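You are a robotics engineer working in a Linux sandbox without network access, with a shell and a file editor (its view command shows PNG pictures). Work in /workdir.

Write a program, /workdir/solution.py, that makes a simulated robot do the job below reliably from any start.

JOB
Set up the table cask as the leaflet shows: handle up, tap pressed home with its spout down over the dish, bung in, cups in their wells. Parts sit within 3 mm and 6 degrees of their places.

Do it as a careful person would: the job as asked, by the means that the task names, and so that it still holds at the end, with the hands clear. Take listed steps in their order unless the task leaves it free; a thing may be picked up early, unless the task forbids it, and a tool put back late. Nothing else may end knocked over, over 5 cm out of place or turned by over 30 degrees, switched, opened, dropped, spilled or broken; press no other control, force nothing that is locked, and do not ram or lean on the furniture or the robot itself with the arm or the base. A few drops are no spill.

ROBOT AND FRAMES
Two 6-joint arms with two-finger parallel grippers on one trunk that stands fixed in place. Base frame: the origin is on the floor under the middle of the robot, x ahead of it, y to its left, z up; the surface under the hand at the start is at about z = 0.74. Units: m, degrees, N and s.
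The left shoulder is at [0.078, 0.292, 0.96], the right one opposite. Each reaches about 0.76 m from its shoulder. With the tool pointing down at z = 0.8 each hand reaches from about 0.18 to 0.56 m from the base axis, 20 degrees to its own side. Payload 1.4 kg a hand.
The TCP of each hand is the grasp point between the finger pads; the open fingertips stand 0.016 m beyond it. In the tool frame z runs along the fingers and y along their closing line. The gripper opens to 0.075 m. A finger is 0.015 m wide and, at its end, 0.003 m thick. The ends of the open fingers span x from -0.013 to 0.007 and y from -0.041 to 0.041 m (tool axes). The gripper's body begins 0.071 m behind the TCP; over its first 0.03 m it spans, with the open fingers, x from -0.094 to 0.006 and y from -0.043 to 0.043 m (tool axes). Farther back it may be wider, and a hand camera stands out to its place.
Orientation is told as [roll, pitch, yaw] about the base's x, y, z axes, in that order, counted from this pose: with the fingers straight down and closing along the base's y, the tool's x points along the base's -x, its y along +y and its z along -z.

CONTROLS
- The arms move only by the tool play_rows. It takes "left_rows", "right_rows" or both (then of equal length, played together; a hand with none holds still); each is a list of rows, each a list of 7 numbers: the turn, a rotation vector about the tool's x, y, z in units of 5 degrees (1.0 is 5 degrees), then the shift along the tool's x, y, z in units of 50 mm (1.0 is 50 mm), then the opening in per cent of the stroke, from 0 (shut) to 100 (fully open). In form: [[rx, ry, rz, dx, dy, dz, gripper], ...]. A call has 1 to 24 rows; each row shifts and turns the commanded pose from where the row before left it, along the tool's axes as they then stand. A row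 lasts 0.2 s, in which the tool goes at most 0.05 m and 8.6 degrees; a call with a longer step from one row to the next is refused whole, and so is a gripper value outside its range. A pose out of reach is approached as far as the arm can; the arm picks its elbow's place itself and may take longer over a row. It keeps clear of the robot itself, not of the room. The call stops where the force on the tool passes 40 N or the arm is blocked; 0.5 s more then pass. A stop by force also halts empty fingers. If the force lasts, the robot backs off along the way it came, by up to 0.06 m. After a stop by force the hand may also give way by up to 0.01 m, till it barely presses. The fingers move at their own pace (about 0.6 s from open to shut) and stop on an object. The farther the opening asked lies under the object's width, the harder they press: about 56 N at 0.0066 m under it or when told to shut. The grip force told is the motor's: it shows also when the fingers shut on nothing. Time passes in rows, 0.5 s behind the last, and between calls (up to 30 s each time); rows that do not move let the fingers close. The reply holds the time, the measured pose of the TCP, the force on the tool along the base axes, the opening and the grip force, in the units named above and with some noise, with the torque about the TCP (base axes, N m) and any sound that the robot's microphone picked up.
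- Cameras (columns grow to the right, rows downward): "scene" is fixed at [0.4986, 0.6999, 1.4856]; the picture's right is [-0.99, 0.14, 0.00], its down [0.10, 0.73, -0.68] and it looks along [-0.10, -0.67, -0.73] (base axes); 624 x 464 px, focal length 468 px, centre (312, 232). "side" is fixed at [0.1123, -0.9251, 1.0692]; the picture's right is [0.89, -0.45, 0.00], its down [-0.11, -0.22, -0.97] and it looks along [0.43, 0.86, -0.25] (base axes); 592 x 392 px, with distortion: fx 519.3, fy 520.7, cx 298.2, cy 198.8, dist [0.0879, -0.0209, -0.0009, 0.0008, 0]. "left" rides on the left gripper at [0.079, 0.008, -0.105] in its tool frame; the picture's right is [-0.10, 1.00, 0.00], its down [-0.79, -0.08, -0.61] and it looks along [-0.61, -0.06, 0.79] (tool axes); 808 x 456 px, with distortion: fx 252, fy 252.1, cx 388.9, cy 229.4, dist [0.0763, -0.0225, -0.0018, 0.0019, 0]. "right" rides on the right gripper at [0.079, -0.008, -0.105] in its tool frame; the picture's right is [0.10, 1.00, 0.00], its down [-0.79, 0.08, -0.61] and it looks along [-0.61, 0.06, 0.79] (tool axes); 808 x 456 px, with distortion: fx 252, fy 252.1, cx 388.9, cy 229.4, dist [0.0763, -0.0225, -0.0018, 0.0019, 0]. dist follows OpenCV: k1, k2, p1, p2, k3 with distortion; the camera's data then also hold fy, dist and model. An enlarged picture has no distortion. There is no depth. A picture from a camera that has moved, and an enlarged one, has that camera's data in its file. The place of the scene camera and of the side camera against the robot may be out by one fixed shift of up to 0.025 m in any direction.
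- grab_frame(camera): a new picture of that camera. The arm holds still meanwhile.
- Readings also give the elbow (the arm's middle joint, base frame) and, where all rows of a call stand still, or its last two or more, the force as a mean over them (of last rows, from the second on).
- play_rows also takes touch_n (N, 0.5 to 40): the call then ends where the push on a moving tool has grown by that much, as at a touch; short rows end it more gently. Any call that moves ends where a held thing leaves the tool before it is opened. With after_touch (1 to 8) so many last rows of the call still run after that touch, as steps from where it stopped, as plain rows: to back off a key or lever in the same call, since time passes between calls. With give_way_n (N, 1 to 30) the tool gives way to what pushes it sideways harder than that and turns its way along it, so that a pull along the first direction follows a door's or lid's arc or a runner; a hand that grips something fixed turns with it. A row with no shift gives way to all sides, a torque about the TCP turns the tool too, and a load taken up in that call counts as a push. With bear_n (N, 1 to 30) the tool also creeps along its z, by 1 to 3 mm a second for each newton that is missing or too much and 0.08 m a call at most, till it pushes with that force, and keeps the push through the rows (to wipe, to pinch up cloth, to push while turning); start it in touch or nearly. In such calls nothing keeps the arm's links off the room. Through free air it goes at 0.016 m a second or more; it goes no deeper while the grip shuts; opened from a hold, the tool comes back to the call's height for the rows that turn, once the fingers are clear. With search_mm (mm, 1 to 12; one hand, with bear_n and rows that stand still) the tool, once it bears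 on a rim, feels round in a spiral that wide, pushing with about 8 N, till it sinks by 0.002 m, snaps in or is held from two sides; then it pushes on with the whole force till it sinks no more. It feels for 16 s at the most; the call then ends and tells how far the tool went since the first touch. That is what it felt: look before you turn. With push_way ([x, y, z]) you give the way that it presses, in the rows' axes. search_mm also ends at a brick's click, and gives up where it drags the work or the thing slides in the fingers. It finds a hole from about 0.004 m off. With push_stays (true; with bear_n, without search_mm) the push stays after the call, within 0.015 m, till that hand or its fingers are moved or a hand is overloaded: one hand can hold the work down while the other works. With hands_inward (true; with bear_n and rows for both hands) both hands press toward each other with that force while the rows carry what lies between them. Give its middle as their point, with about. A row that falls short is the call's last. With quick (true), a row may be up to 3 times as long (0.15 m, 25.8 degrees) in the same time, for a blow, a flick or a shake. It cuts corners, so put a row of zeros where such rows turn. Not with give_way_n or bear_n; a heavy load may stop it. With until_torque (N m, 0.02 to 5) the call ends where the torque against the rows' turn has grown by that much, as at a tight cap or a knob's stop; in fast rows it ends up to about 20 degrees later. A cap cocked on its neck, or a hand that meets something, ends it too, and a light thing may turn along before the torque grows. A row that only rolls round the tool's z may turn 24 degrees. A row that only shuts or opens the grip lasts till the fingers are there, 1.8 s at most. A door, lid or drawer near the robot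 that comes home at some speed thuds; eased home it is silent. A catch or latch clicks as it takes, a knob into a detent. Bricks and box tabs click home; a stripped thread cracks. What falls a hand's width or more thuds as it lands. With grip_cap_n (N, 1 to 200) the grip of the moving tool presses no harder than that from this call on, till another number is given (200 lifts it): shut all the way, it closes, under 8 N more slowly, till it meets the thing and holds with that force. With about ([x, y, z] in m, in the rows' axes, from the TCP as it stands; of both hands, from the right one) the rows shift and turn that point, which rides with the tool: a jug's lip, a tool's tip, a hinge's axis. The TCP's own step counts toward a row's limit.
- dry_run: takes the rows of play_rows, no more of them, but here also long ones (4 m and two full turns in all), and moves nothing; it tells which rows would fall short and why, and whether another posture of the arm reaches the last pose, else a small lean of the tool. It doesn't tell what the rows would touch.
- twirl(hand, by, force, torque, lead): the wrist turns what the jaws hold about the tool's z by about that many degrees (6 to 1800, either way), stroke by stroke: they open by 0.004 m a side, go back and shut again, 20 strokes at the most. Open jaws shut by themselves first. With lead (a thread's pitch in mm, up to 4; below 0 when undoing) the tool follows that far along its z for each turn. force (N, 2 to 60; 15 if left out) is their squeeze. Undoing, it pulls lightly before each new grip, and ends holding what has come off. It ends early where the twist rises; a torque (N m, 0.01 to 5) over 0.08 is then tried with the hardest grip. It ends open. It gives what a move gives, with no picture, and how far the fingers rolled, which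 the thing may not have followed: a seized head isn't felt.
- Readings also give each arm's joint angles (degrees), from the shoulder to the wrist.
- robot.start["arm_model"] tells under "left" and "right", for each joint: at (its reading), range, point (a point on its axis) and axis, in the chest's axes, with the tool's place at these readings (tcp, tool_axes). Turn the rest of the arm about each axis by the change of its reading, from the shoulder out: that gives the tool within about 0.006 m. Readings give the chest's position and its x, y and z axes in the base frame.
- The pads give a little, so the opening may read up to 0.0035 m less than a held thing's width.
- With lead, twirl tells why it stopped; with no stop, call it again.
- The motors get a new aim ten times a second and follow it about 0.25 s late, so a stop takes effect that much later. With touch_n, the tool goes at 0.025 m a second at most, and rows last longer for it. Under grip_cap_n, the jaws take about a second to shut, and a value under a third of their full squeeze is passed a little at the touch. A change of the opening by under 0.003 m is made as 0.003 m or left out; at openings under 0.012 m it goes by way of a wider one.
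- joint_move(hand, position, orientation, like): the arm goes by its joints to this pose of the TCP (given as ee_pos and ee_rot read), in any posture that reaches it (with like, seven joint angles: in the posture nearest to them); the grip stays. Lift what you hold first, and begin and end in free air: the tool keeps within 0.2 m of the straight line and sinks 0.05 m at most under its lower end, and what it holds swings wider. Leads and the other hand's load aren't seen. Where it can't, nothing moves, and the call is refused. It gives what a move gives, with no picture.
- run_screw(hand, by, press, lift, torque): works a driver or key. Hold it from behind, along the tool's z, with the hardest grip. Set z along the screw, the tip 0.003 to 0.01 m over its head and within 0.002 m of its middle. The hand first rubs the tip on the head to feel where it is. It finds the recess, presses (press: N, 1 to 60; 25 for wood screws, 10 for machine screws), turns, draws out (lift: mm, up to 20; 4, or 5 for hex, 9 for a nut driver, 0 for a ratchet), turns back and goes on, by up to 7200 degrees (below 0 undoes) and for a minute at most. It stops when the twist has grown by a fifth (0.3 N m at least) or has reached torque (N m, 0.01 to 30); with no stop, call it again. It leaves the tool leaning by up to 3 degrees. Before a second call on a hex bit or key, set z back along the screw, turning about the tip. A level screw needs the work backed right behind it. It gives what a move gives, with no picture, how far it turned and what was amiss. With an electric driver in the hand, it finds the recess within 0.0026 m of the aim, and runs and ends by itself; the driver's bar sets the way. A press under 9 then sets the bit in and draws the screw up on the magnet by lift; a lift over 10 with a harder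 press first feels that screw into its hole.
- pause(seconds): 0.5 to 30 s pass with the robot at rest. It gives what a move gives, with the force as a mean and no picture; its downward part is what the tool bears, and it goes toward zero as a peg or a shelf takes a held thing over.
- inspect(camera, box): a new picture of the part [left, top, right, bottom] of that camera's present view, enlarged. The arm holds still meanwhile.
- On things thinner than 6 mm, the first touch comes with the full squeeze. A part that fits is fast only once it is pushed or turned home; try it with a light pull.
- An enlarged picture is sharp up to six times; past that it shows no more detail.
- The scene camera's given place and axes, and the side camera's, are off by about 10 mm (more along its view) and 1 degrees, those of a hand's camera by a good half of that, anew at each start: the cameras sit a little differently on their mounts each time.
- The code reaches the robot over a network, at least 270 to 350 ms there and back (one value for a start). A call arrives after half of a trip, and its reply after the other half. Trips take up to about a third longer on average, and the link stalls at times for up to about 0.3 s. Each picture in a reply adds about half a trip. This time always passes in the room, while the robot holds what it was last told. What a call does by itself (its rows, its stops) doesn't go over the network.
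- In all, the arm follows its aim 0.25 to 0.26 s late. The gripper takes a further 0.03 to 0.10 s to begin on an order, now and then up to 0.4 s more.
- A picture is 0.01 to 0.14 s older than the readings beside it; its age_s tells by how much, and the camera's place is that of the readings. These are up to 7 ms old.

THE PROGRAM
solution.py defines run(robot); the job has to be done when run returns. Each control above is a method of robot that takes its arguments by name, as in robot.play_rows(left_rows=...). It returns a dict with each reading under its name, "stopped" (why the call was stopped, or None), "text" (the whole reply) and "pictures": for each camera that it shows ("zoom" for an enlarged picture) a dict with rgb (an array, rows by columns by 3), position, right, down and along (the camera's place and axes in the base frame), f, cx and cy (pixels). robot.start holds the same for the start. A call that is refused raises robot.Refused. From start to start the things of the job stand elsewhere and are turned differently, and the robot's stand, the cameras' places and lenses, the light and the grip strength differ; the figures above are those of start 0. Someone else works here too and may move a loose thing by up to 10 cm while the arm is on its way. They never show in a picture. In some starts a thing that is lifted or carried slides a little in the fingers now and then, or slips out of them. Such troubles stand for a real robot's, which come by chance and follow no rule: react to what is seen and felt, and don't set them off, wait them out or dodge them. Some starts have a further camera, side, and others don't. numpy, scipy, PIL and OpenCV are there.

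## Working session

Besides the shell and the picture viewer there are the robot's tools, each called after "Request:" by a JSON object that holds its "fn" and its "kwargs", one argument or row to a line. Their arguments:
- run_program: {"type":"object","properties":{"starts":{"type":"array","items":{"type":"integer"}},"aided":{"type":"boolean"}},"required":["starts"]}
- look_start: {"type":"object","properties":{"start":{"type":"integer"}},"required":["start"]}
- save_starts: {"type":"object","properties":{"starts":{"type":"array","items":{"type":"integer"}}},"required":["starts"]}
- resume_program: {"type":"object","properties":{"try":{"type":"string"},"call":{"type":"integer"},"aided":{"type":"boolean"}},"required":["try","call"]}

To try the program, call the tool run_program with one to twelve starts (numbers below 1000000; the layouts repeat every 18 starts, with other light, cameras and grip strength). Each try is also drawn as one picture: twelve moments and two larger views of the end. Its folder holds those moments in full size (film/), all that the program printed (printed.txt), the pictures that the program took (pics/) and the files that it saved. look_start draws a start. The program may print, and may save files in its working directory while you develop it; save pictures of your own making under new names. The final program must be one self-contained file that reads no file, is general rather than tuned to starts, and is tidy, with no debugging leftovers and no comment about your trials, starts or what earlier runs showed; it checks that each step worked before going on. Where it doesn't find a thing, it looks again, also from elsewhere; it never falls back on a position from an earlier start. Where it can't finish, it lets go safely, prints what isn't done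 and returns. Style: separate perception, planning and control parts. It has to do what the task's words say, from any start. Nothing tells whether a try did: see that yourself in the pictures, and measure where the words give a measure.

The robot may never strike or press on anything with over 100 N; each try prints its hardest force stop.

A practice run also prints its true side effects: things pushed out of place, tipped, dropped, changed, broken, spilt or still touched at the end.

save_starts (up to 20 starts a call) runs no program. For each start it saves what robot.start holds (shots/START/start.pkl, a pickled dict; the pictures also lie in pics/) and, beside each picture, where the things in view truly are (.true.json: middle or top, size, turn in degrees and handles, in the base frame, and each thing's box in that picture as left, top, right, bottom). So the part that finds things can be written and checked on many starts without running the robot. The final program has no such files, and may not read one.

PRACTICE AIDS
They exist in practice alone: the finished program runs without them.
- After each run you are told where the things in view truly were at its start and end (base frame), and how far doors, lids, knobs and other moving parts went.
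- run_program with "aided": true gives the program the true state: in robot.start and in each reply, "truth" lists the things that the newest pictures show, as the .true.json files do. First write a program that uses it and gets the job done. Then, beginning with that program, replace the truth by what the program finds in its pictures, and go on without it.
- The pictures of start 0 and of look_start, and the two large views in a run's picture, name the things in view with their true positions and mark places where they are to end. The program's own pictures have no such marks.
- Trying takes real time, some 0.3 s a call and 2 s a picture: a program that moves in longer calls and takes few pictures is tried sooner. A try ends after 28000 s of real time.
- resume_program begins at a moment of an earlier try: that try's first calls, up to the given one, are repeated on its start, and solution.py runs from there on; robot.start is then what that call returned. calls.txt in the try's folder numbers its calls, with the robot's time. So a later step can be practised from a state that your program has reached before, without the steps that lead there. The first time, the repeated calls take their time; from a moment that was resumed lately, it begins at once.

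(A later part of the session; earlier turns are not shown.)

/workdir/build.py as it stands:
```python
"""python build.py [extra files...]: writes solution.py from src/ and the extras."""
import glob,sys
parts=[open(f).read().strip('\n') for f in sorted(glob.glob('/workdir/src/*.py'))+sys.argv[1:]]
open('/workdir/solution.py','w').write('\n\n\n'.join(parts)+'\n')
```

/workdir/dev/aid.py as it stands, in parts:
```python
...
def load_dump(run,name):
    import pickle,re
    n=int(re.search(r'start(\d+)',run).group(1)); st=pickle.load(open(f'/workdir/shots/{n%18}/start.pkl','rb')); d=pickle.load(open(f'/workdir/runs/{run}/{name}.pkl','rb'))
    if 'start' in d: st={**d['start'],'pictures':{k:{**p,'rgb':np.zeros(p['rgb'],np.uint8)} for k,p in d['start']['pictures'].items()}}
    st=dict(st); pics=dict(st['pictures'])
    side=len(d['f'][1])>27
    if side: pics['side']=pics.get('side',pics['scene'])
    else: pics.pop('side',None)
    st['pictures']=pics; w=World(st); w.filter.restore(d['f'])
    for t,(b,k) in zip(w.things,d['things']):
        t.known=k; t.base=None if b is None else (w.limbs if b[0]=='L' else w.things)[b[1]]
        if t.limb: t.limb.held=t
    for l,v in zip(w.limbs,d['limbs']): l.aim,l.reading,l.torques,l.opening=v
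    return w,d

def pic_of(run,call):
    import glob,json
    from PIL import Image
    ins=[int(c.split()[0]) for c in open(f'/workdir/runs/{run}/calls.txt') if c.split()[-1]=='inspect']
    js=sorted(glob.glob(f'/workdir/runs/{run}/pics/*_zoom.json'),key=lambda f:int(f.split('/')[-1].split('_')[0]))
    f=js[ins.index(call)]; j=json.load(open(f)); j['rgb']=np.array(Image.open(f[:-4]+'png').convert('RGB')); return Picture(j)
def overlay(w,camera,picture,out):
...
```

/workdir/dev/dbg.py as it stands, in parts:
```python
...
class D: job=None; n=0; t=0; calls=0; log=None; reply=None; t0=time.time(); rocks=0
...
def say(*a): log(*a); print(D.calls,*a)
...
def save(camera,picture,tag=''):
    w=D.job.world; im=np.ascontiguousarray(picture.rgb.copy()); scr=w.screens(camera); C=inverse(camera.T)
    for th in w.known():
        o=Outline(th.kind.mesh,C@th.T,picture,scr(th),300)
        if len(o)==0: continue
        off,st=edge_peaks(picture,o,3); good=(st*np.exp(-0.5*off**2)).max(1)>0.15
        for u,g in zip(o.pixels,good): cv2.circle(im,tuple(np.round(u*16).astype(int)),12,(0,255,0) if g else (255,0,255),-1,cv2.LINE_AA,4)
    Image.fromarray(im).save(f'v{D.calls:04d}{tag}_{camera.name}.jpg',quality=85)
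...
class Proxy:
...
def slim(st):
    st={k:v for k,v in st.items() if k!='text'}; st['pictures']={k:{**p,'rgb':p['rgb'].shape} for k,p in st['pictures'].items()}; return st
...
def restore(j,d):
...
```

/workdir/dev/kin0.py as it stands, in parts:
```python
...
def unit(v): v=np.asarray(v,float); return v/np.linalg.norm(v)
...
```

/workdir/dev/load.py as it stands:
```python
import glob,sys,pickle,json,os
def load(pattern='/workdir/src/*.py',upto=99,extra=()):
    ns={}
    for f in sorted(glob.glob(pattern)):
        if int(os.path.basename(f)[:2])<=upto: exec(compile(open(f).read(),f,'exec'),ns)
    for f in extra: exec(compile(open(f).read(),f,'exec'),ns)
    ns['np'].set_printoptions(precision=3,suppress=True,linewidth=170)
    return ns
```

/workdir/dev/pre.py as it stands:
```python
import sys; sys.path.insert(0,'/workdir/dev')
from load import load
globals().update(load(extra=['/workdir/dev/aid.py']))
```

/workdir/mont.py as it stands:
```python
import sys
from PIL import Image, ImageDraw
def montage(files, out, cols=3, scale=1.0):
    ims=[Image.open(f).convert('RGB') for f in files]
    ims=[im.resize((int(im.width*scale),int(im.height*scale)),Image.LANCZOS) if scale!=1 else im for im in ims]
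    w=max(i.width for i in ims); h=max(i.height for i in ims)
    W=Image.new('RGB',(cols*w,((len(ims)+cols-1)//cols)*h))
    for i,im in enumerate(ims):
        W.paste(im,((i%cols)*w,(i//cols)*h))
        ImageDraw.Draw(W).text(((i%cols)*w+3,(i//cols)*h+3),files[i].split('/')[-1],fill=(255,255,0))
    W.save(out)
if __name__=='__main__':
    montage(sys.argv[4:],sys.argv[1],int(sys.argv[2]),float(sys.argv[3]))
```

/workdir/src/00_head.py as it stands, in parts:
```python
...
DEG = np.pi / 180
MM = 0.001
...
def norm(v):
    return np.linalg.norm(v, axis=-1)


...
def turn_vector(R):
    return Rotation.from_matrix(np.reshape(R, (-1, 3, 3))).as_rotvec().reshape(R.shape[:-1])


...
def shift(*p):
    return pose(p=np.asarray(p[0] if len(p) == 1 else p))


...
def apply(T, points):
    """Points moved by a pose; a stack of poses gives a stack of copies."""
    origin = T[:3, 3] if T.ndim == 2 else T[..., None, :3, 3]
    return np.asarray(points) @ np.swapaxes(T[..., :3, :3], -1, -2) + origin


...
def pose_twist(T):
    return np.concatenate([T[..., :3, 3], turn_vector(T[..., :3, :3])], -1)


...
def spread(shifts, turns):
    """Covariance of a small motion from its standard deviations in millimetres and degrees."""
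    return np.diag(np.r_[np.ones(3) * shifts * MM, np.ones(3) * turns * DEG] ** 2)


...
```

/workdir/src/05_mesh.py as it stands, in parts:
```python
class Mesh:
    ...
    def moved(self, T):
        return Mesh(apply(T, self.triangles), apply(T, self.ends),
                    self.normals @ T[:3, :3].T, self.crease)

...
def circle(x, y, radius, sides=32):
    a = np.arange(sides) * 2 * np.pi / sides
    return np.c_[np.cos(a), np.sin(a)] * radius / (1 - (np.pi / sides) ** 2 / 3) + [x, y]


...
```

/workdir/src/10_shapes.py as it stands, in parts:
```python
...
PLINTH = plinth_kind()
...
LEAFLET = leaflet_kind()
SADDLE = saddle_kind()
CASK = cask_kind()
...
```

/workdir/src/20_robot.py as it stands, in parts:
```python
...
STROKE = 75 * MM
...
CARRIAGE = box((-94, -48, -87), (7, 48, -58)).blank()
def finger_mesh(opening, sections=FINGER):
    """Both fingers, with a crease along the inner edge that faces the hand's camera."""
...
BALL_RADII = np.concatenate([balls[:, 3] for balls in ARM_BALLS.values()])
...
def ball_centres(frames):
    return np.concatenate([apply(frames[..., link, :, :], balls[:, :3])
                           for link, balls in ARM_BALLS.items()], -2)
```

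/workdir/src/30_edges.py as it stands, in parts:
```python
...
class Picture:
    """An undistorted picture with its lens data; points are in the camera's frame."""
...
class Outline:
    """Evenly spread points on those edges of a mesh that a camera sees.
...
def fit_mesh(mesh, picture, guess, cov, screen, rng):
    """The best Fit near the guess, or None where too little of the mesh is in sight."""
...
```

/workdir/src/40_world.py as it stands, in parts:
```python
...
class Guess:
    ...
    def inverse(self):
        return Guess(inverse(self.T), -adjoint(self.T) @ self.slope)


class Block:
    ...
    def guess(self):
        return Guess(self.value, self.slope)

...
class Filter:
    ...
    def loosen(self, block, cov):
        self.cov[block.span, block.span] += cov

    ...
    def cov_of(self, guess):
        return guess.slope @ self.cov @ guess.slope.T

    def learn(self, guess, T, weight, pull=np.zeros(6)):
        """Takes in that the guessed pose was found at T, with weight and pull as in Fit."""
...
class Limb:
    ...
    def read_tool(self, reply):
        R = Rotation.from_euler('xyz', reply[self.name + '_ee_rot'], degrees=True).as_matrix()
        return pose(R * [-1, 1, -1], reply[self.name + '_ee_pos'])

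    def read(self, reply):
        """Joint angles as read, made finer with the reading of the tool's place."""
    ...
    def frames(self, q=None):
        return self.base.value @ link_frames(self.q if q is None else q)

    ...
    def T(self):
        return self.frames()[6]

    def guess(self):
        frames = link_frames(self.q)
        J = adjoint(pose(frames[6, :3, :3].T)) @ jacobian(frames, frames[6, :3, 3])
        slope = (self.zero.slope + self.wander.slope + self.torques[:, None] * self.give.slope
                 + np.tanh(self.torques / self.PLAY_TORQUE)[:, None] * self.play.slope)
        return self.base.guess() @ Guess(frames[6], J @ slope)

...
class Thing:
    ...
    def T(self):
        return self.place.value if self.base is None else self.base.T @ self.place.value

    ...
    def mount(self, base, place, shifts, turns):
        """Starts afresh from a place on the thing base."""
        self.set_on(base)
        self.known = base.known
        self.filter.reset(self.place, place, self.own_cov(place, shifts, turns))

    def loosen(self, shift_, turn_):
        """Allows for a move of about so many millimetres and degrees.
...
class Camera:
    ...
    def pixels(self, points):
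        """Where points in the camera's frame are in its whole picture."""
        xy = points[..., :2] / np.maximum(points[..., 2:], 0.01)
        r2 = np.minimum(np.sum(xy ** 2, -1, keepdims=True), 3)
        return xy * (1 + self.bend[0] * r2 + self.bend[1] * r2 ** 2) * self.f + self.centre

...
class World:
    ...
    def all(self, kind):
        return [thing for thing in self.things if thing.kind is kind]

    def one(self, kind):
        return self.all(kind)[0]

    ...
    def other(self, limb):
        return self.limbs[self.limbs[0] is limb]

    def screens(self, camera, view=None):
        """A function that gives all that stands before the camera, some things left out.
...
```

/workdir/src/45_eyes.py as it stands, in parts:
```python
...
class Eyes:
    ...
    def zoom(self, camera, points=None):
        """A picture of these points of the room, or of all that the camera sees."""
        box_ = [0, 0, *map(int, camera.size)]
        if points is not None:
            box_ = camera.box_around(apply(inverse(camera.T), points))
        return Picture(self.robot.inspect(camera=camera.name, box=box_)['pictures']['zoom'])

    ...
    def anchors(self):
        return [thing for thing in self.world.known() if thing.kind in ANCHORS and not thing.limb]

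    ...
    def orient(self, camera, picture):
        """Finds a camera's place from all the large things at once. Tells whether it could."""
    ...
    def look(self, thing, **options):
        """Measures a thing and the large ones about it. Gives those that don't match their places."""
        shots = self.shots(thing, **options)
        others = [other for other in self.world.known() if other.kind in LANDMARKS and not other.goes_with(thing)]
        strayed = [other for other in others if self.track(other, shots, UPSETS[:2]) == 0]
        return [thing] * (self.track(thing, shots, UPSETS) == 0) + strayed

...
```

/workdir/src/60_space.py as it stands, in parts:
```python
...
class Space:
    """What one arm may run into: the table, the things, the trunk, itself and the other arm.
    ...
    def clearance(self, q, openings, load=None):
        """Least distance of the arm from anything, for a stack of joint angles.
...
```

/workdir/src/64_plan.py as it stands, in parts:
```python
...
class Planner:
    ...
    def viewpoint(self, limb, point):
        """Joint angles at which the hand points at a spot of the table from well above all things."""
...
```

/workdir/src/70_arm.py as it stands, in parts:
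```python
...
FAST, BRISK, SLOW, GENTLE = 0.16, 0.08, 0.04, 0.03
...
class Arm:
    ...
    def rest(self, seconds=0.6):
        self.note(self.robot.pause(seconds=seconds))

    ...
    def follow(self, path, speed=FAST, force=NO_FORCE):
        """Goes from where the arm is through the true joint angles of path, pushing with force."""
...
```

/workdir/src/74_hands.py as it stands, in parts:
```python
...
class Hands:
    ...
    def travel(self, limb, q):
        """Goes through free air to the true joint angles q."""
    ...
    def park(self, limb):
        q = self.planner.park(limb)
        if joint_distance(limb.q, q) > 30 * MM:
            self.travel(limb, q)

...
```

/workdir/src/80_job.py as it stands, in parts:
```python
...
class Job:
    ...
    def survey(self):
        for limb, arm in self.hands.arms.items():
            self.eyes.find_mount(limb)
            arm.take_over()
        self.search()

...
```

```bash
cd /workdir && cat > /tmp/d.py <<'E'
exec(open('dev/pre.py').read())
import glob
run='025_start10'
for f in sorted(glob.glob(f'runs/{run}/w0*.pkl'))[:14]:
    w,d=load_dump(run,f.split('/')[-1][:-4]); l=w.limbs[0]; cam=w.hand_cameras[l]; st=d['start']
    told=inverse(l.read_tool(st))@Picture({**st['pictures']['left'],'rgb':np.zeros((10,10,3),np.uint8)}).told
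    tw=lambda A,B:(pose_twist(inverse(A)@B)/np.repeat([MM,DEG],3)).round(1)
    print(f[-10:-4],(l.q/DEG).round(),(l.zero.value/DEG).round(1),'mnt',tw(told,cam.mount.value),'base',tw(l.root,l.base.value))
for run in sorted(glob.glob('runs/025*')):
    f=sorted(glob.glob(f'{run}/w0*.pkl'))[-1]; w,d=load_dump(run[5:],f.split('/')[-1][:-4]); print(run[9:],*[(l.zero.value/DEG).round(1) for l in w.limbs])
E
OMP_NUM_THREADS=1 python /tmp/d.py
```

```text
w0050s [54. 22. 84. 80. -3. 54.] [-0.4  0.5  0.5  6.2 -2.3  0.3] mnt [-3.4 -7.1 11.3 -0.2  0.   0.2] base [17.8 -7.9  0.4  0.  -0.8 -0.2]
/w0084 [-38.  37.  92.  51.   2.  32.] [ 0.1  0.2  0.6  6.6 -1.8  1.2] mnt [-3.4 -7.6 11.4 -0.4  0.   0.2] base [23.3 -8.  -2.   0.4 -0.4  0. ]
/w0124 [-40.  51.  67.  43. -30. -55.] [ 0.1 -0.2  0.8  6.5 -1.6  1.2] mnt [-2.9 -6.8 11.7 -0.1 -0.1  0.1] base [21.7 -7.6 -3.1  0.5 -0.5  0. ]
w0147t [-27.  41.  77.  46. -15. -45.] [ 0.1 -0.2 -0.   7.4 -1.6  1.3] mnt [-3.2 -6.9 11.8 -0.2 -0.   0.2] base [20.8 -6.8 -6.1  0.5 -0.3  0. ]
/w0151 [-27.  41.  77.  46. -15. -45.] [ 0.1 -0.2 -0.   7.4 -1.6  1.3] mnt [-3.2 -6.9 11.8 -0.2 -0.   0.2] base [20.8 -6.8 -6.2  0.5 -0.3  0. ]
/w0185 [-28.  42.  71.  52. -15. -46.] [ 0.1 -0.3  0.   7.4 -1.6  1.3] mnt [-3.2 -6.9 11.7 -0.2 -0.   0.2] base [20.9 -6.8 -6.2  0.5 -0.4  0. ]
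/w0223 [-13.  43.  78.  59.   1. -93.] [-0.  -0.3  0.1  7.3 -1.6  1.3] mnt [-3.3 -6.7 11.4 -0.1 -0.   0.2] base [22.4 -5.8 -6.3  0.5 -0.5 -0. ]
w0281t [-12.  21. 114. -23.  56.  17.] [ 0.  -0.4  0.2  7.3 -1.6  1.4] mnt [-3.3 -7.1 11.6 -0.2  0.   0.2] base [22.3 -6.8 -6.   0.5 -0.4  0. ]
/w0285 [-12.  21. 114. -23.  56.  17.] [ 0.1 -0.4  0.2  7.3 -1.6  1.4] mnt [-3.3 -7.1 11.6 -0.2  0.   0.2] base [22.3 -6.8 -6.1  0.5 -0.4  0. ]
/w0316 [-10.  17. 112. -32.  60.  11.] [ 0.1 -0.4  0.2  7.4 -1.6  1.4] mnt [-3.3 -7.2 11.6 -0.2  0.   0.2] base [22.2 -6.9 -6.5  0.5 -0.4  0. ]
w0335t [-50.  39.  94.  47.  -3. -30.] [ 0.1 -0.4  0.2  7.4 -1.6  1.4] mnt [-3.3 -7.2 11.6 -0.3 -0.   0.2] base [22.3 -7.1 -6.4  0.5 -0.5  0. ]
/w0338 [-50.  39.  94.  47.  -3. -30.] [ 0.1 -0.4  0.2  7.4 -1.6  1.4] mnt [-3.2 -7.2 11.6 -0.3 -0.   0.2] base [22.3 -7.1 -6.4  0.5 -0.5  0. ]
w0421p [ -0.  26. 120.   0.  57.  51.] [ 0.1 -0.3  0.2  7.4 -1.7  1.4] mnt [-3.3 -7.5 12.  -0.3  0.   0.2] base [22.4 -7.4 -5.9  0.5 -0.5  0. ]
/w0473 [  4.  21. 114.  16.  60.  56.] [ 0.1 -0.3  0.2  7.5 -1.7  1.4] mnt [-3.3 -7.7 12.1 -0.3  0.   0.2] base [22.4 -7.3 -5.9  0.5 -0.5  0. ]
start10 [ 0.1 -0.4  0.3  7.3 -1.7  1.4] [ 0.3  0.1  0.2 -0.2  0.7 -0.7]
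start11 [ 0.3  1.   0.4 -3.8  2.9 -3. ] [-0.4  0.6 -0.1  3.2 -2.2 -4.6]
start13 [-0.2  0.6  0.1  2.2  1.4  1.2] [ 0.   0.2  0.5  1.4  2.1 -3.3]
start14 [ 0.3  0.6  0.1 -0.5 -0.3  1.6] [ 0.7  1.2 -0.7 -3.3  2.7  1.3]
start16 [ 0.3  0.5  0.3  1.2 -1.   0.4] [ 0.6 -0.   0.3 -0.2  0.6 -1.4]
start20 [ 0.5  0.2 -0.   2.1  0.6 -0.6] [ 0.2  1.2  0.5  1.8 -0.  -1.1]
start21 [ 0.5  0.5 -0.2 -1.2  0.3  0.6] [-0.1  0.6  0.4 -0.7 -2.7 -0.1]
start22 [ 0.3 -0.2  0.3  6.1  0.7 -2.2] [ 0.2  0.9 -0.  -3.1  0.7 -0.1]
start6 [ 0.1  0.3  0.6 -1.5 -1.3 -1.7] [-0.   0.3 -0.1 -5.1 -0.2 -2.2]
start7 [-0.3  0.5  0.2  2.  -0.5  2.7] [-0.   0.5 -0.1  2.2  0.6 -2.4]
start8 [ 0.3  0.5 -0.4 -3.5  0.6 -1.8] [ 0.4  0.7 -0.1 -0.2  1.2  0.8]
start9 [ 0.7  0.3  0.7 -0.   2.3  3.8] [ 0.2  0.2  0.2  1.3  0.6 -2.4]
```

```bash
cd /workdir && cat > /tmp/d.py <<'E'
exec(open('dev/pre.py').read())
from PIL import Image
run='025_start10'
w,d=load_dump(run,'w0540t'); l=w.limbs[0]; cam=w.fixed_cameras[0]
outs=[]
for c in (544,):
    p=pic_of(run,c); im=np.ascontiguousarray(p.rgb.copy()); C=inverse(cam.T)
    M=finger_mesh(l.opening+2*MM)+CARRIAGE
    o=Outline(M,C@l.T,p,None,900)
    for u in o.pixels: cv2.circle(im,tuple(np.round(u*16).astype(int)),14,(0,255,0),-1,cv2.LINE_AA,4)
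    Image.fromarray(im).save(f'/tmp/o0.png')
im=np.array(Image.open(f'runs/{run}/film/09_1225s.png').convert('RGB')); print(im.shape)
P=apply(inverse(cam.T),ball_centres(l.frames())); px=cam.pixels(P)
im=cv2.resize(im,None,fx=2,fy=2); k=im.shape[1]/cam.size[0]
for u,r,z in zip(px,BALL_RADII,P[:,2]): cv2.circle(im,tuple((u*k).astype(int)),int(r/z*cam.f*k),(0,255,0),1)
Image.fromarray(im[100:800,300:1200]).save('/tmp/o1.png')
E
OMP_NUM_THREADS=1 python /tmp/d.py; python mont.py /tmp/a.png 2 1 /tmp/o0.png /tmp/o1.png
```

```text
(400, 640, 3)
```

View /tmp/a.png

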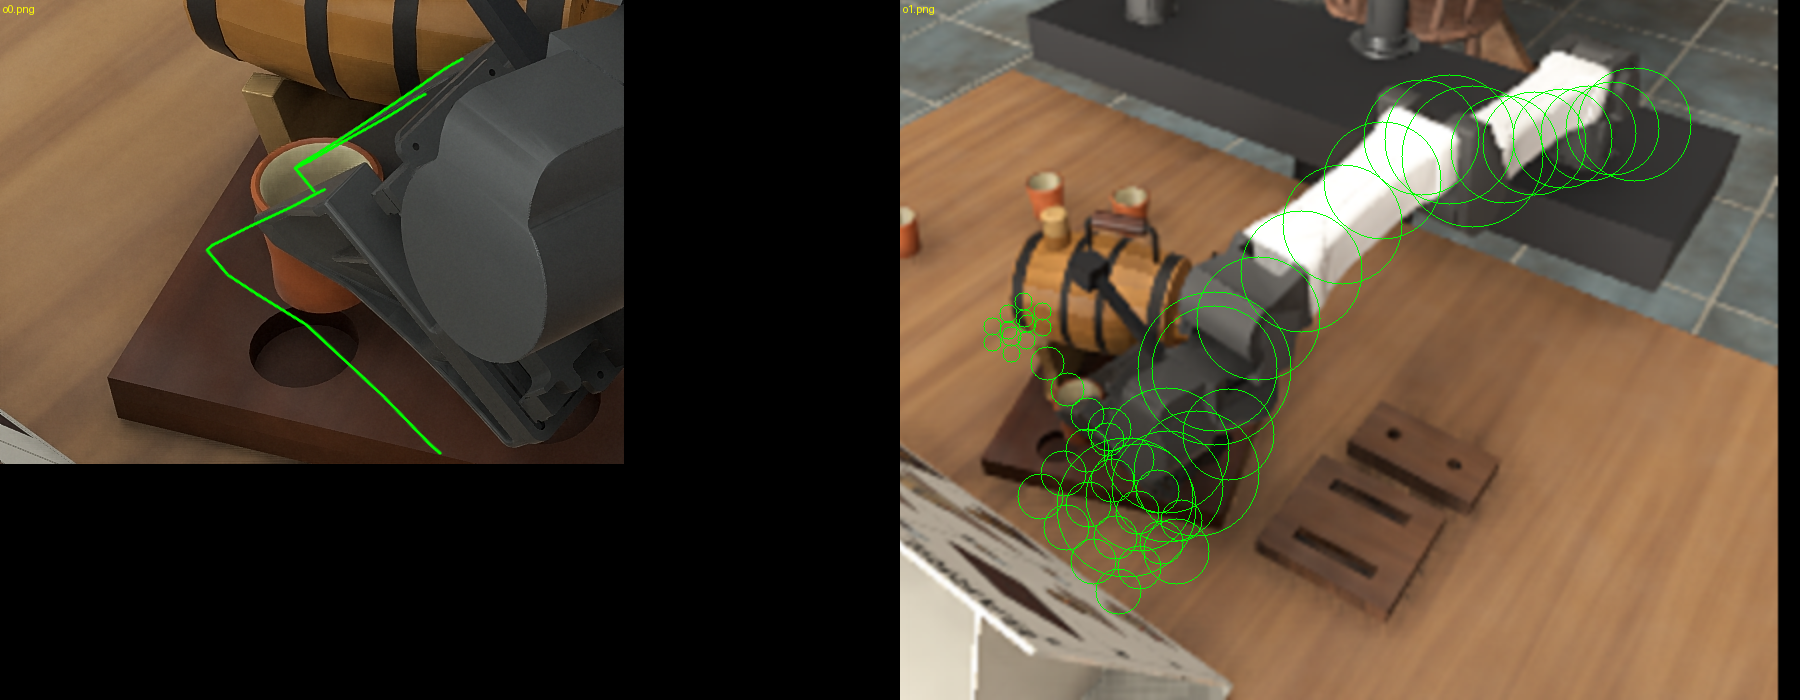

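```bash
cd /workdir && cat > /tmp/d.py <<'E'
exec(open('dev/pre.py').read())
from PIL import Image
run='025_start10'
k=0
for dump,cs in (('w0583',(582,583)),('w0600',(599,600))):
  w,d=load_dump(run,dump); l=w.limbs[0]
  for c,cam in zip(cs,(w.fixed_cameras[0],w.hand_cameras[l])):
    p=pic_of(run,c); overlay(w,cam,p,f'/tmp/o{k}.png'); im=np.array(Image.open(f'/tmp/o{k}.png')); C=inverse(cam.T)
    M=finger_mesh(l.opening+2*MM)+CARRIAGE
    o=Outline(M,C@l.T,p,None,900)
    for u in o.pixels: cv2.circle(im,tuple(np.round(u*16).astype(int)),14,(0,255,255),-1,cv2.LINE_AA,4)
    Image.fromarray(im).save(f'/tmp/o{k}.png'); k+=1
E
sed -n 596,601p runs/025_start10/calls.txt; OMP_NUM_THREADS=1 python /tmp/d.py; python mont.py /tmp/a.png 2 0.9 /tmp/o[0-3].png; grep -A12 "^ 579" runs/025_start10/log.txt | cut -c1-250
```

```text
596 1357.7 s joint_move
597 1359.6 s pause
598 1359.9 s inspect
599 1360.3 s inspect
600 1360.8 s inspect
601 1364.2 s play_rows
 579   1336 STOPPED play_rows row 17 (left hand): the force on the tool passed its limit at 40 N (the readings are from 
 580   1337 TROUBLE stopped in row 17 (left hand): the force on the tool passed its limit at 40 N (the readings are from after the stop); the commanded pose is now the measured one @ ['travel', 'follow', 'play']
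 583   1339     track saddle mark 0 ['scene', 'left'] [0. 0. 0. 0. 0. 0.]
 583   1339 FILL cup [0.632 0.069 0.752]
 583   1339   plan ('left', '', np.float64(9.3), 45, array([ 7., -7., 49.]), array([-0.6,  0.6, -0.6])) 1s
 584   1342 STOPPED play_rows row 6 (left hand): the force on the tool passed its limit at 40 N (the readings are from a
 585   1344 TROUBLE stopped in row 6 (left hand): the force on the tool passed its limit at 40 N (the readings are from after the stop); the commanded pose is now the measured one @ ['travel', 'follow', 'play']
 588   1345     track saddle mark 0 ['scene', 'left'] [0. 0. 0. 0. 0. 0.]
 588   1345 FILL cup [0.632 0.069 0.752]
 588   1345   plan ('left', '', np.float64(8.8), 45, array([ 7., -7., 49.]), array([-0.6,  0.6, -0.6])) 0s
 589   1349 STOPPED play_rows row 6 (left hand): the force on the tool passed its limit at 40 N (the readings are from a
 590   1350 TROUBLE stopped in row 6 (left hand): the force on the tool passed its limit at 40 N (the readings are from after the stop); the commanded pose is now the measured one @ ['travel', 'follow', 'play']
 594   1352     track saddle mark 0 ['scene', 'side', 'left'] [0. 0. 0. 0. 0. 0.]
```

View /tmp/a.png

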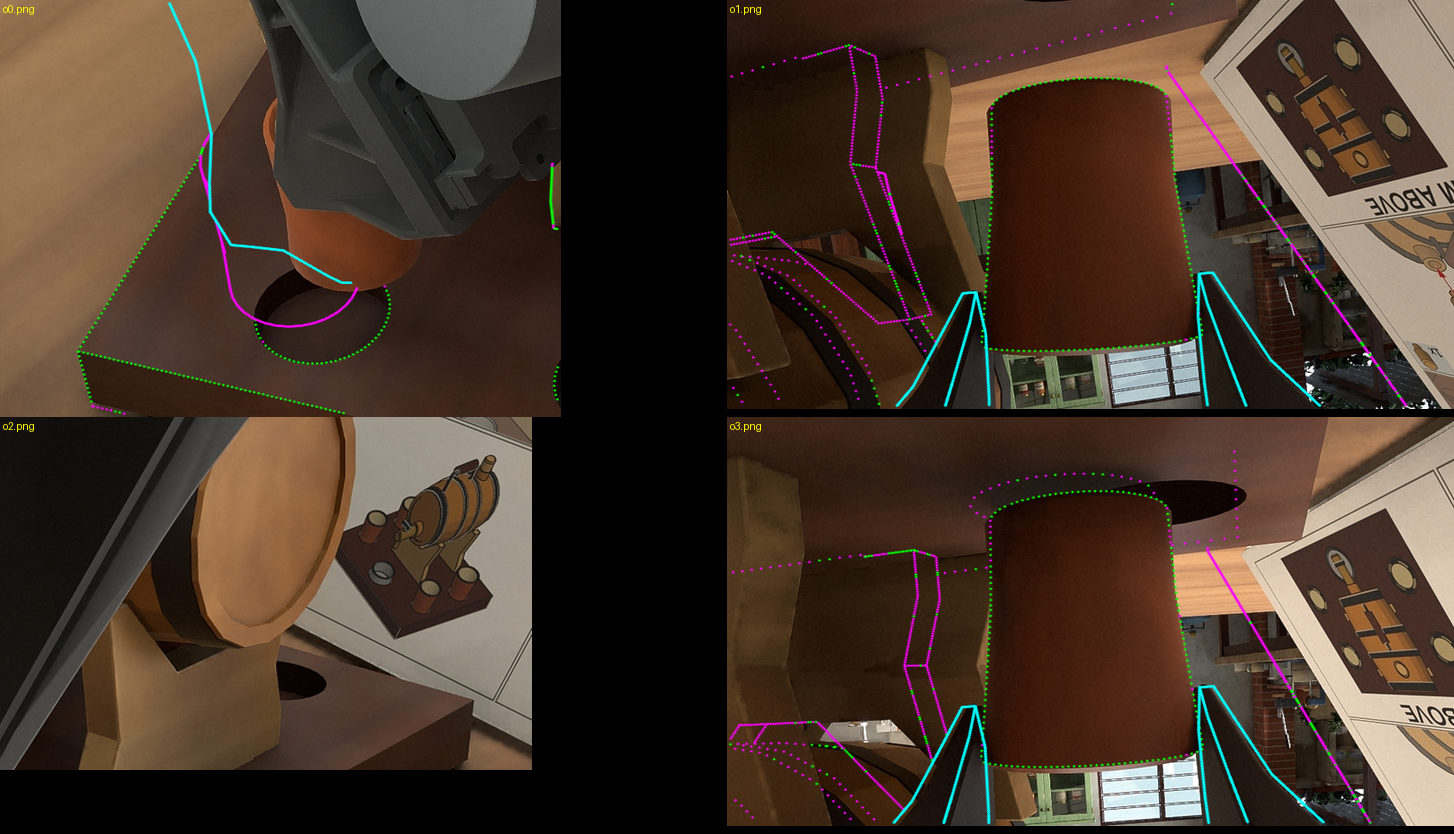

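```bash
cd /workdir && cat > /tmp/d.py <<'E'
exec(open('dev/pre.py').read())
run='025_start10'
for dump,cs in (('w0583',(582,583)),('w0600',(598,600)),('w0540t',(544,545))):
    w,d=load_dump(run,dump); l=w.limbs[0]; cam=w.hand_cameras[l]; p=pic_of(run,cs[1]); e=Eyes(None,w); pl=w.one(PLINTH)
    anch=[pl,*w.all(SADDLE),w.one(CASK)]
    meshes=[t.kind.mesh.moved(inverse(pl.T)@t.T) for t in anch]; M=sum(meshes[1:],meshes[0])
    res=[];rng=np.random.default_rng(1); s=w.filter.save(); T0=l.T; q0=l.q
    for k in range(14):
        w.filter.restore(s); l.base.value=shift(np.r_[-18,0,0]*MM+rng.normal(size=3)*4*MM)@l.base.value
        w.filter.loosen(l.base,spread(6,0.1)); w.filter.loosen(l.wander,np.diag(np.array([.3,.3,.3,1.5,1,1])*DEG)**2)
        g=cam.guess().inverse()@pl.guess()
        fit=fit_mesh(M,p,g.T,w.filter.cov_of(g),w.screens(cam)(*anch),e.rng)
        w.filter.learn(g,fit.T,fit.weight,fit.pull); res.append((fit.match,(l.T[:3,3]-T0[:3,3])/MM,turn_vector(l.T[:3,:3]@T0[:3,:3].T)/DEG,l.T,w.filter.save()))
    res.sort(key=lambda r:-r[0]); print(dump,(q0/DEG).round(),'read',(l.reading/DEG).round(1),'plinth',pl.middle,'bases',[(x.base.value[:3,3]-x.root[:3,3])/MM for x in w.limbs])
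    for r in res[:3]: print(round(r[0],2),*r[1:3])
    w.filter.restore(res[0][-1]); overlay(w,cam,p,f'/tmp/o{dump}.png')
E
OMP_NUM_THREADS=1 python /tmp/d.py
```

```text
w0583 [-9. 69. 37. 50. 55. 64.] read [-9.2 69.1 36.4 42.1 56.6 62.9] plinth [0.523 0.082 0.751] bases [array([ 7.712, -4.853, -4.785]), array([-4.593,  0.914,  1.283])]
0.95 [-17.668   4.551  -1.348] [ 0.016  0.266 -0.742]
0.95 [-17.525   5.316  -1.73 ] [-0.338  0.328 -0.697]
0.94 [-17.472   5.389  -1.558] [-0.207  0.147 -0.879]
w0600 [-9. 73. 37. 50. 56. 63.] read [-9.4 72.1 36.2 42.3 57.5 61.6] plinth [0.523 0.082 0.751] bases [array([ 6.35 , -3.794, -6.07 ]), array([-4.49 ,  0.753,  1.293])]
0.87 [-18.406   4.533  -0.888] [-0.077  0.096 -0.534]
0.87 [-18.457   4.393  -0.909] [-0.076  0.117 -0.599]
0.87 [-18.412   4.227  -0.962] [-0.083  0.135 -0.597]
w0540t [  -7.   74.   38.   55.   44. -108.] read [  -7.5   73.6   37.1   47.5   45.8 -109. ] plinth [0.523 0.082 0.751] bases [array([ 5.91 , -6.529, -5.787]), array([-4.668,  1.029,  1.255])]
0.93 [-18.231   2.435  -0.635] [ 0.084  0.496 -0.12 ]
0.93 [-18.181   2.439  -0.587] [ 0.085  0.492 -0.121]
0.93 [-18.219   2.394  -0.737] [ 0.079  0.505 -0.141]
```

```bash
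cd /workdir
cat > dev/x_stretch.py <<'E'
def run(robot):
    p=Proxy(robot); D.start=slim(robot.start); D.job=j=Job(p); j.survey(); w=j.world; pl=w.one(PLINTH)
    for limb in w.limbs:
        arm=j.hands.arms[limb]; cam=w.hand_cameras[limb]; j.hands.park(w.other(limb))
        for k in range(3):
            q=j.planner.viewpoint(limb,pl.middle+np.r_[0,0.08*(k-1),0]); j.hands.travel(limb,q); j.eyes.orient(cam,j.eyes.zoom(cam)); j.eyes.look(pl)
        say(limb.name,'base',(limb.base.value[:3,3]-limb.root[:3,3])/MM,'zero',limb.zero.value/DEG,'plinth',pl.middle,[t['centre'] for t in robot.start['truth'] if t['name']=='cask plinth'])
        d=pl.middle-limb.root[:3,3]; h=np.arctan2(d[1],d[0]); saved=None; extra=np.zeros(3)
        def pose_for(j3):
            best=None
            for j2 in np.arange(20,90,0.5):
                q=np.array([h/DEG,j2,j3,165-j2-j3,0,0])*DEG
                if abs(q[3])<80*DEG and Space(w,limb).clearance(q[None],STROKE)[0]>0.03 and limb.frames(q)[6][2,3]>0.86: best=q
            return best
        base=limb.base.value
        for j3 in (75,60,52,46,42,38,34,30,26,22):
            q=pose_for(j3)
            if q is None: say('none',j3); continue
            try: j.hands.travel(limb,q) if j3==75 else arm.follow([q],BRISK)
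            except Trouble as e: say('trouble',str(e)[:60])
            arm.rest(1)
            pic=j.eyes.zoom(cam); s=w.filter.save(); T0=limb.T; anch=j.eyes.anchors(); anch=[pl]+[a for a in anch if a.kind not in(PLINTH,LEAFLET)]
            ms=[t.kind.mesh.moved(inverse(pl.T)@t.T) for t in anch]; M=sum(ms[1:],ms[0]); res=[]
            for k in range(4):
                w.filter.restore(s); limb.base.value=shift(extra-k*2*MM*unit(d*[1,1,0]))@base; w.filter.loosen(limb.base,spread(5,0.1))
                g=cam.guess().inverse()@pl.guess(); fit=fit_mesh(M,pic,g.T,w.filter.cov_of(g),w.screens(cam)(*anch),j.eyes.rng)
                if fit: w.filter.learn(g,fit.T,fit.weight,fit.pull); res.append((fit.match,limb.T[:3,3]-T0[:3,3],turn_vector(limb.T[:3,:3]@T0[:3,:3].T)))
            w.filter.restore(s)
            if res:
                m,extra,r=max(res,key=lambda r:r[0]); say(' J3',round(limb.reading[2]/DEG,1),round(m,2),'radial',round(extra@unit(d*[1,1,0])/MM,1),'z',round(extra[2]/MM,1),'rot',round(norm(r)/DEG,1),'F',round(norm(np.array(D.reply[limb.name+'_contact_force']))))
        arm.follow([pose_for(75)],BRISK)
E
python build.py dev/dbg.py dev/x_stretch.py
```

```text
(no output)
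```

Request:
{"fn": "run_program", "kwargs": {
  "starts": [10,22,6],
  "aided": true
}}

```text
start 10: the program ran to its end; ended at 266 s after 153 calls; force stops 3, the hardest at 40 N; side effects: none; picture: runs/026_start10/film.png
truly, at the start (base frame, m): cask plinth middle [0.528, 0.112, 0.752], turned -175.0 degrees; cask saddle middle [0.535, 0.316, 0.789], turned -83.0 degrees; cask saddle middle [0.594, 0.323, 0.789], turned -83.0 degrees; table cask middle [0.535, -0.13, 0.816], turned -83.0 degrees; wooden bung middle [0.656, 0.334, 0.754], turned -107.0 degrees; drip dish middle [0.338, 0.429, 0.751], turned -129.0 degrees; tasting cup middle [0.366, -0.213, 0.763], turned -81.0 degrees; tasting cup middle [0.331, -0.112, 0.763], turned 93.0 degrees; tasting cup middle [0.327, 0.158, 0.763], turned 165.0 degrees; tasting cup middle [0.513, -0.297, 0.763], turned 107.0 degrees; brass tap middle [0.497, 0.472, 0.749], turned -124.0 degrees; tap block middle [0.45, 0.33, 0.75], turned -90.0 degrees
truly, at the end (base frame, m): cask plinth middle [0.528, 0.112, 0.752], turned -175.0 degrees; cask saddle middle [0.535, 0.316, 0.789], turned -83.0 degrees; cask saddle middle [0.594, 0.323, 0.789], turned -83.0 degrees; table cask middle [0.535, -0.13, 0.816], turned -83.0 degrees; wooden bung middle [0.656, 0.334, 0.754], turned -107.0 degrees; drip dish middle [0.338, 0.429, 0.751], turned -129.0 degrees; tasting cup middle [0.366, -0.213, 0.763], turned -81.0 degrees; tasting cup middle [0.331, -0.112, 0.763], turned 93.0 degrees; tasting cup middle [0.327, 0.158, 0.763], turned 165.0 degrees; tasting cup middle [0.513, -0.297, 0.763], turned 107.0 degrees; brass tap middle [0.497, 0.472, 0.749], turned -124.0 degrees; tap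 block middle [0.45, 0.33, 0.75], turned -90.0 degrees; saddle rack middle [0.564, 0.319, 0.748], turned -83.0 degrees; leaflet middle [0.811, 0.105, 0.873], turned -91.0 degrees
46 survey missing [] off:  cask plinth 10 cask saddle 11 cask saddle 10 table cask 9 wooden bung 11 drip dish 12 tasting cup 9 tasting cup 11 brass tap 12 tap block 11
68 left base [18.717 -6.111 -4.633] zero [-0.101  0.1    0.484  7.064 -1.808  0.766] plinth [0.518 0.114 0.751] [[0.528, 0.112, 0.752]]
71  J3 74.4 0.96 radial 1.4 z 2.6 rot 0.2 F 2
74  J3 59.0 0.96 radial -0.1 z 2.1 rot 0.1 F 8
77  J3 51.1 0.98 radial -2.9 z 1.2 rot 0.1 F 6
80  J3 44.9 0.97 radial -6.2 z 0.2 rot 0.2 F 1
83  J3 40.9 0.95 radial -9.0 z -0.1 rot 0.2 F 10
86  J3 36.3 0.96 radial -14.6 z -1.8 rot 0.2 F 4
89  J3 36.7 0.98 radial -16.7 z -2.8 rot 0.2 F 34
91 trouble stopped in row 7 (left hand): the force on the tool passed i
93  J3 36.1 0.99 radial -15.9 z -1.0 rot 0.2 F 4
95 trouble stopped in row 7 (left hand): the force on the tool passed i
97  J3 36.1 0.96 radial -16.4 z -0.2 rot 0.3 F 2
99 trouble stopped in row 6 (left hand): the force on the tool passed i
101  J3 37.1 0.99 radial -15.7 z 0.1 rot 0.2 F 5
121 right base [-5.646 -1.237  2.01 ] zero [ 0.497  0.421  0.314 -0.618  0.778 -0.592] plinth [0.518 0.114 0.751] [[0.528, 0.112, 0.752]]
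124  J3 74.0 0.98 radial -0.3 z -0.1 rot 0.1 F 3
127  J3 58.2 0.98 radial -0.1 z -0.2 rot 0.1 F 9
130  J3 49.4 0.97 radial 0.2 z -0.4 rot 0.2 F 1
133  J3 43.3 0.97 radial 0.1 z -0.3 rot 0.1 F 9
136  J3 39.5 0.98 radial 0.2 z -0.2 rot 0.1 F 10
139  J3 34.0 0.97 radial 0.3 z -0.1 rot 0.1 F 10
142  J3 30.1 0.94 radial 0.5 z -0.3 rot 0.0 F 9
145  J3 24.1 0.96 radial 0.4 z 0.0 rot 0.1 F 4
148  J3 20.2 0.95 radial 0.4 z 0.0 rot 0.1 F 2
151  J3 20.4 0.96 radial 0.2 z -0.9 rot 0.1 F 3

start 22: the program ran to its end; ended at 287 s after 169 calls; force stops 2, the hardest at 40 N; side effects: none; picture: runs/026_start22/film.png
truly, at the start (base frame, m): cask plinth middle [0.475, 0.111, 0.752], turned -88.0 degrees; cask saddle middle [0.546, 0.322, 0.789], turned -88.0 degrees; cask saddle middle [0.606, 0.324, 0.789], turned -88.0 degrees; table cask middle [0.487, -0.355, 0.816], turned -170.0 degrees; wooden bung middle [0.662, 0.451, 0.754], turned 48.0 degrees; drip dish middle [0.371, 0.382, 0.751], turned -53.0 degrees; tasting cup middle [0.53, -0.2, 0.763], turned -94.0 degrees; tasting cup middle [0.276, -0.125, 0.763], turned -11.0 degrees; tasting cup middle [0.438, -0.175, 0.763], turned 110.0 degrees; tasting cup middle [0.623, -0.1, 0.763], turned 138.0 degrees; brass tap middle [0.653, 0.116, 0.749], turned -8.0 degrees; tap block middle [0.45, 0.33, 0.75], turned -90.0 degrees; saddle rack middle [0.576, 0.323, 0.748], turned -88.0 degrees
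truly, at the end (base frame, m): cask plinth middle [0.475, 0.111, 0.752], turned -88.0 degrees; cask saddle middle [0.546, 0.322, 0.789], turned -88.0 degrees; cask saddle middle [0.606, 0.324, 0.789], turned -88.0 degrees; table cask middle [0.487, -0.355, 0.816], turned -170.0 degrees; wooden bung middle [0.662, 0.451, 0.754], turned 48.0 degrees; drip dish middle [0.371, 0.382, 0.751], turned -53.0 degrees; tasting cup middle [0.53, -0.2, 0.763], turned -94.0 degrees; tasting cup middle [0.276, -0.125, 0.763], turned -11.0 degrees; tasting cup middle [0.438, -0.175, 0.763], turned 110.0 degrees; tasting cup middle [0.623, -0.1, 0.763], turned 138.0 degrees; brass tap middle [0.653, 0.116, 0.749], turned -8.0 degrees; tap block middle [0.45, 0.33, 0.75], turned -90.0 degrees; saddle rack middle [0.576, 0.323, 0.748], turned -88.0 degrees; leaflet middle [0.809, 0.11, 0.873], turned -90.0 degrees
63 survey missing [] off:  cask plinth 8 table cask 13 tasting cup 12 tasting cup 11 tasting cup 11 tasting cup 10 brass tap 8
85 left base [30.168 -0.39  -3.786] zero [ 0.403  0.043  0.678  5.6    0.655 -2.15 ] plinth [0.481 0.111 0.752] [[0.475, 0.111, 0.752]]
88  J3 74.7 0.97 radial 0.4 z 1.4 rot 0.1 F 3
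91  J3 59.8 0.98 radial -0.6 z 0.8 rot 0.2 F 9
94  J3 52.2 0.99 radial -2.2 z 0.6 rot 0.1 F 10
97  J3 45.7 0.99 radial -3.6 z 0.2 rot 0.0 F 10
100  J3 40.7 0.99 radial -5.0 z -0.2 rot 0.1 F 10
103  J3 36.3 0.99 radial -8.0 z -0.8 rot 0.1 F 10
106  J3 34.2 0.99 radial -10.4 z -1.8 rot 0.1 F 8
109  J3 30.2 0.99 radial -16.6 z -3.5 rot 0.1 F 12
111 trouble stopped in row 7 (left hand): the force on the tool passed i
113  J3 31.7 0.99 radial -13.5 z -1.3 rot 0.3 F 5
115 trouble stopped in row 8 (left hand): the force on the tool passed i
117  J3 31.8 0.98 radial -13.0 z -2.3 rot 0.2 F 8
137 right base [-2.197 -2.411  2.24 ] zero [ 0.393  0.693 -0.038 -3.074  0.793  0.042] plinth [0.482 0.11  0.752] [[0.475, 0.111, 0.752]]
140  J3 75.1 0.98 radial -0.0 z -0.3 rot 0.1 F 2
143  J3 59.4 0.98 radial 0.3 z -0.3 rot 0.1 F 8
146  J3 51.8 0.97 radial -0.2 z -0.3 rot 0.1 F 10
149  J3 45.9 0.96 radial -0.3 z -0.5 rot 0.0 F 10
152  J3 42.3 0.95 radial -0.3 z -0.5 rot 0.0 F 5
155  J3 38.3 0.93 radial -0.6 z -0.8 rot 0.0 F 3
158  J3 33.4 0.96 radial -0.5 z -0.4 rot 0.1 F 3
161  J3 30.6 0.95 radial -2.0 z -0.8 rot 0.1 F 9
164  J3 25.7 0.97 radial -2.6 z -0.7 rot 0.2 F 8
167  J3 20.4 0.97 radial -2.1 z -0.8 rot 0.2 F 3

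start 6: the program ran to its end; ended at 258 s after 153 calls; force stops 0; side effects: none; picture: runs/026_start6/film.png
truly, at the start (base frame, m): cask plinth middle [0.57, 0.164, 0.752], turned -93.0 degrees; cask saddle middle [0.595, 0.38, 0.789], turned -90.0 degrees; cask saddle middle [0.655, 0.38, 0.789], turned -90.0 degrees; table cask middle [0.635, -0.127, 0.816], turned 85.0 degrees; wooden bung middle [0.39, 0.339, 0.754], turned -132.0 degrees; drip dish middle [0.478, 0.545, 0.751], turned -121.0 degrees; tasting cup middle [0.355, 0.169, 0.763], turned -112.0 degrees; tasting cup middle [0.558, -0.278, 0.763], turned -3.0 degrees; tasting cup middle [0.477, -0.135, 0.763], turned -16.0 degrees; tasting cup middle [0.298, -0.14, 0.763], turned -113.0 degrees; brass tap middle [0.417, 0.438, 0.749], turned 170.0 degrees; tap block middle [0.5, 0.38, 0.75], turned -90.0 degrees; saddle rack middle [0.625, 0.38, 0.748], turned -90.0 degrees
truly, at the end (base frame, m): cask plinth middle [0.57, 0.164, 0.752], turned -93.0 degrees; cask saddle middle [0.595, 0.38, 0.789], turned -90.0 degrees; cask saddle middle [0.655, 0.38, 0.789], turned -90.0 degrees; table cask middle [0.635, -0.127, 0.816], turned 85.0 degrees; wooden bung middle [0.39, 0.339, 0.754], turned -132.0 degrees; drip dish middle [0.478, 0.545, 0.751], turned -121.0 degrees; tasting cup middle [0.355, 0.169, 0.763], turned -112.0 degrees; tasting cup middle [0.558, -0.278, 0.763], turned -3.0 degrees; tasting cup middle [0.477, -0.135, 0.763], turned -16.0 degrees; tasting cup middle [0.298, -0.14, 0.763], turned -113.0 degrees; brass tap middle [0.417, 0.438, 0.749], turned 170.0 degrees; tap block middle [0.5, 0.38, 0.75], turned -90.0 degrees
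50 survey missing [] off:  cask plinth 18 cask saddle 16 cask saddle 17 table cask 21 wooden bung 15 drip dish 15 tasting cup 18 tasting cup 22 tasting cup 21 tasting cup 19 brass tap 16 tap block 16 saddle rack 17
71 left base [-14.473  -8.052   1.081] zero [-0.501  0.08   0.454 -1.109 -1.22  -1.475] plinth [0.556 0.152 0.751] [[0.57, 0.164, 0.752]]
74  J3 73.9 0.99 radial -0.8 z -0.1 rot 0.1 F 3
77  J3 59.3 0.95 radial -0.8 z -0.4 rot 0.2 F 10
80  J3 51.4 0.95 radial -0.6 z -0.7 rot 0.1 F 9
83  J3 44.5 0.95 radial -0.5 z -0.5 rot 0.1 F 10
86  J3 40.8 0.96 radial -0.3 z -0.7 rot 0.1 F 3
89  J3 37.0 0.95 radial -0.8 z -0.6 rot 0.1 F 5
92  J3 32.2 0.97 radial -0.6 z -0.6 rot 0.0 F 10
95  J3 25.5 0.95 radial -0.3 z -0.0 rot 0.2 F 6
98  J3 24.5 0.94 radial -0.2 z -0.6 rot 0.1 F 4
101  J3 24.3 0.95 radial -1.6 z -1.2 rot 0.2 F 7
121 right base [-36.716  -4.055   3.504] zero [-0.454  0.119  0.224 -5.029 -0.043 -1.703] plinth [0.556 0.152 0.751] [[0.57, 0.164, 0.752]]
124  J3 74.1 0.94 radial -0.8 z 0.1 rot 0.2 F 3
127  J3 60.2 0.96 radial -1.1 z -0.3 rot 0.2 F 6
130  J3 52.1 0.95 radial -1.1 z -0.5 rot 0.1 F 9
133  J3 46.0 0.95 radial -1.0 z -0.6 rot 0.1 F 11
136  J3 41.6 0.95 radial -0.8 z -0.7 rot 0.2 F 6
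139  J3 37.2 0.96 radial -1.9 z -0.7 rot 0.1 F 10
142  J3 32.9 0.97 radial -3.0 z -0.8 rot 0.2 F 10
145  J3 27.8 0.96 radial -3.8 z -1.4 rot 0.2 F 2
148  J3 25.5 0.97 radial -5.0 z -1.9 rot 0.1 F 3
151  J3 21.8 0.98 radial -6.1 z -2.3 rot 0.2 F 1
```

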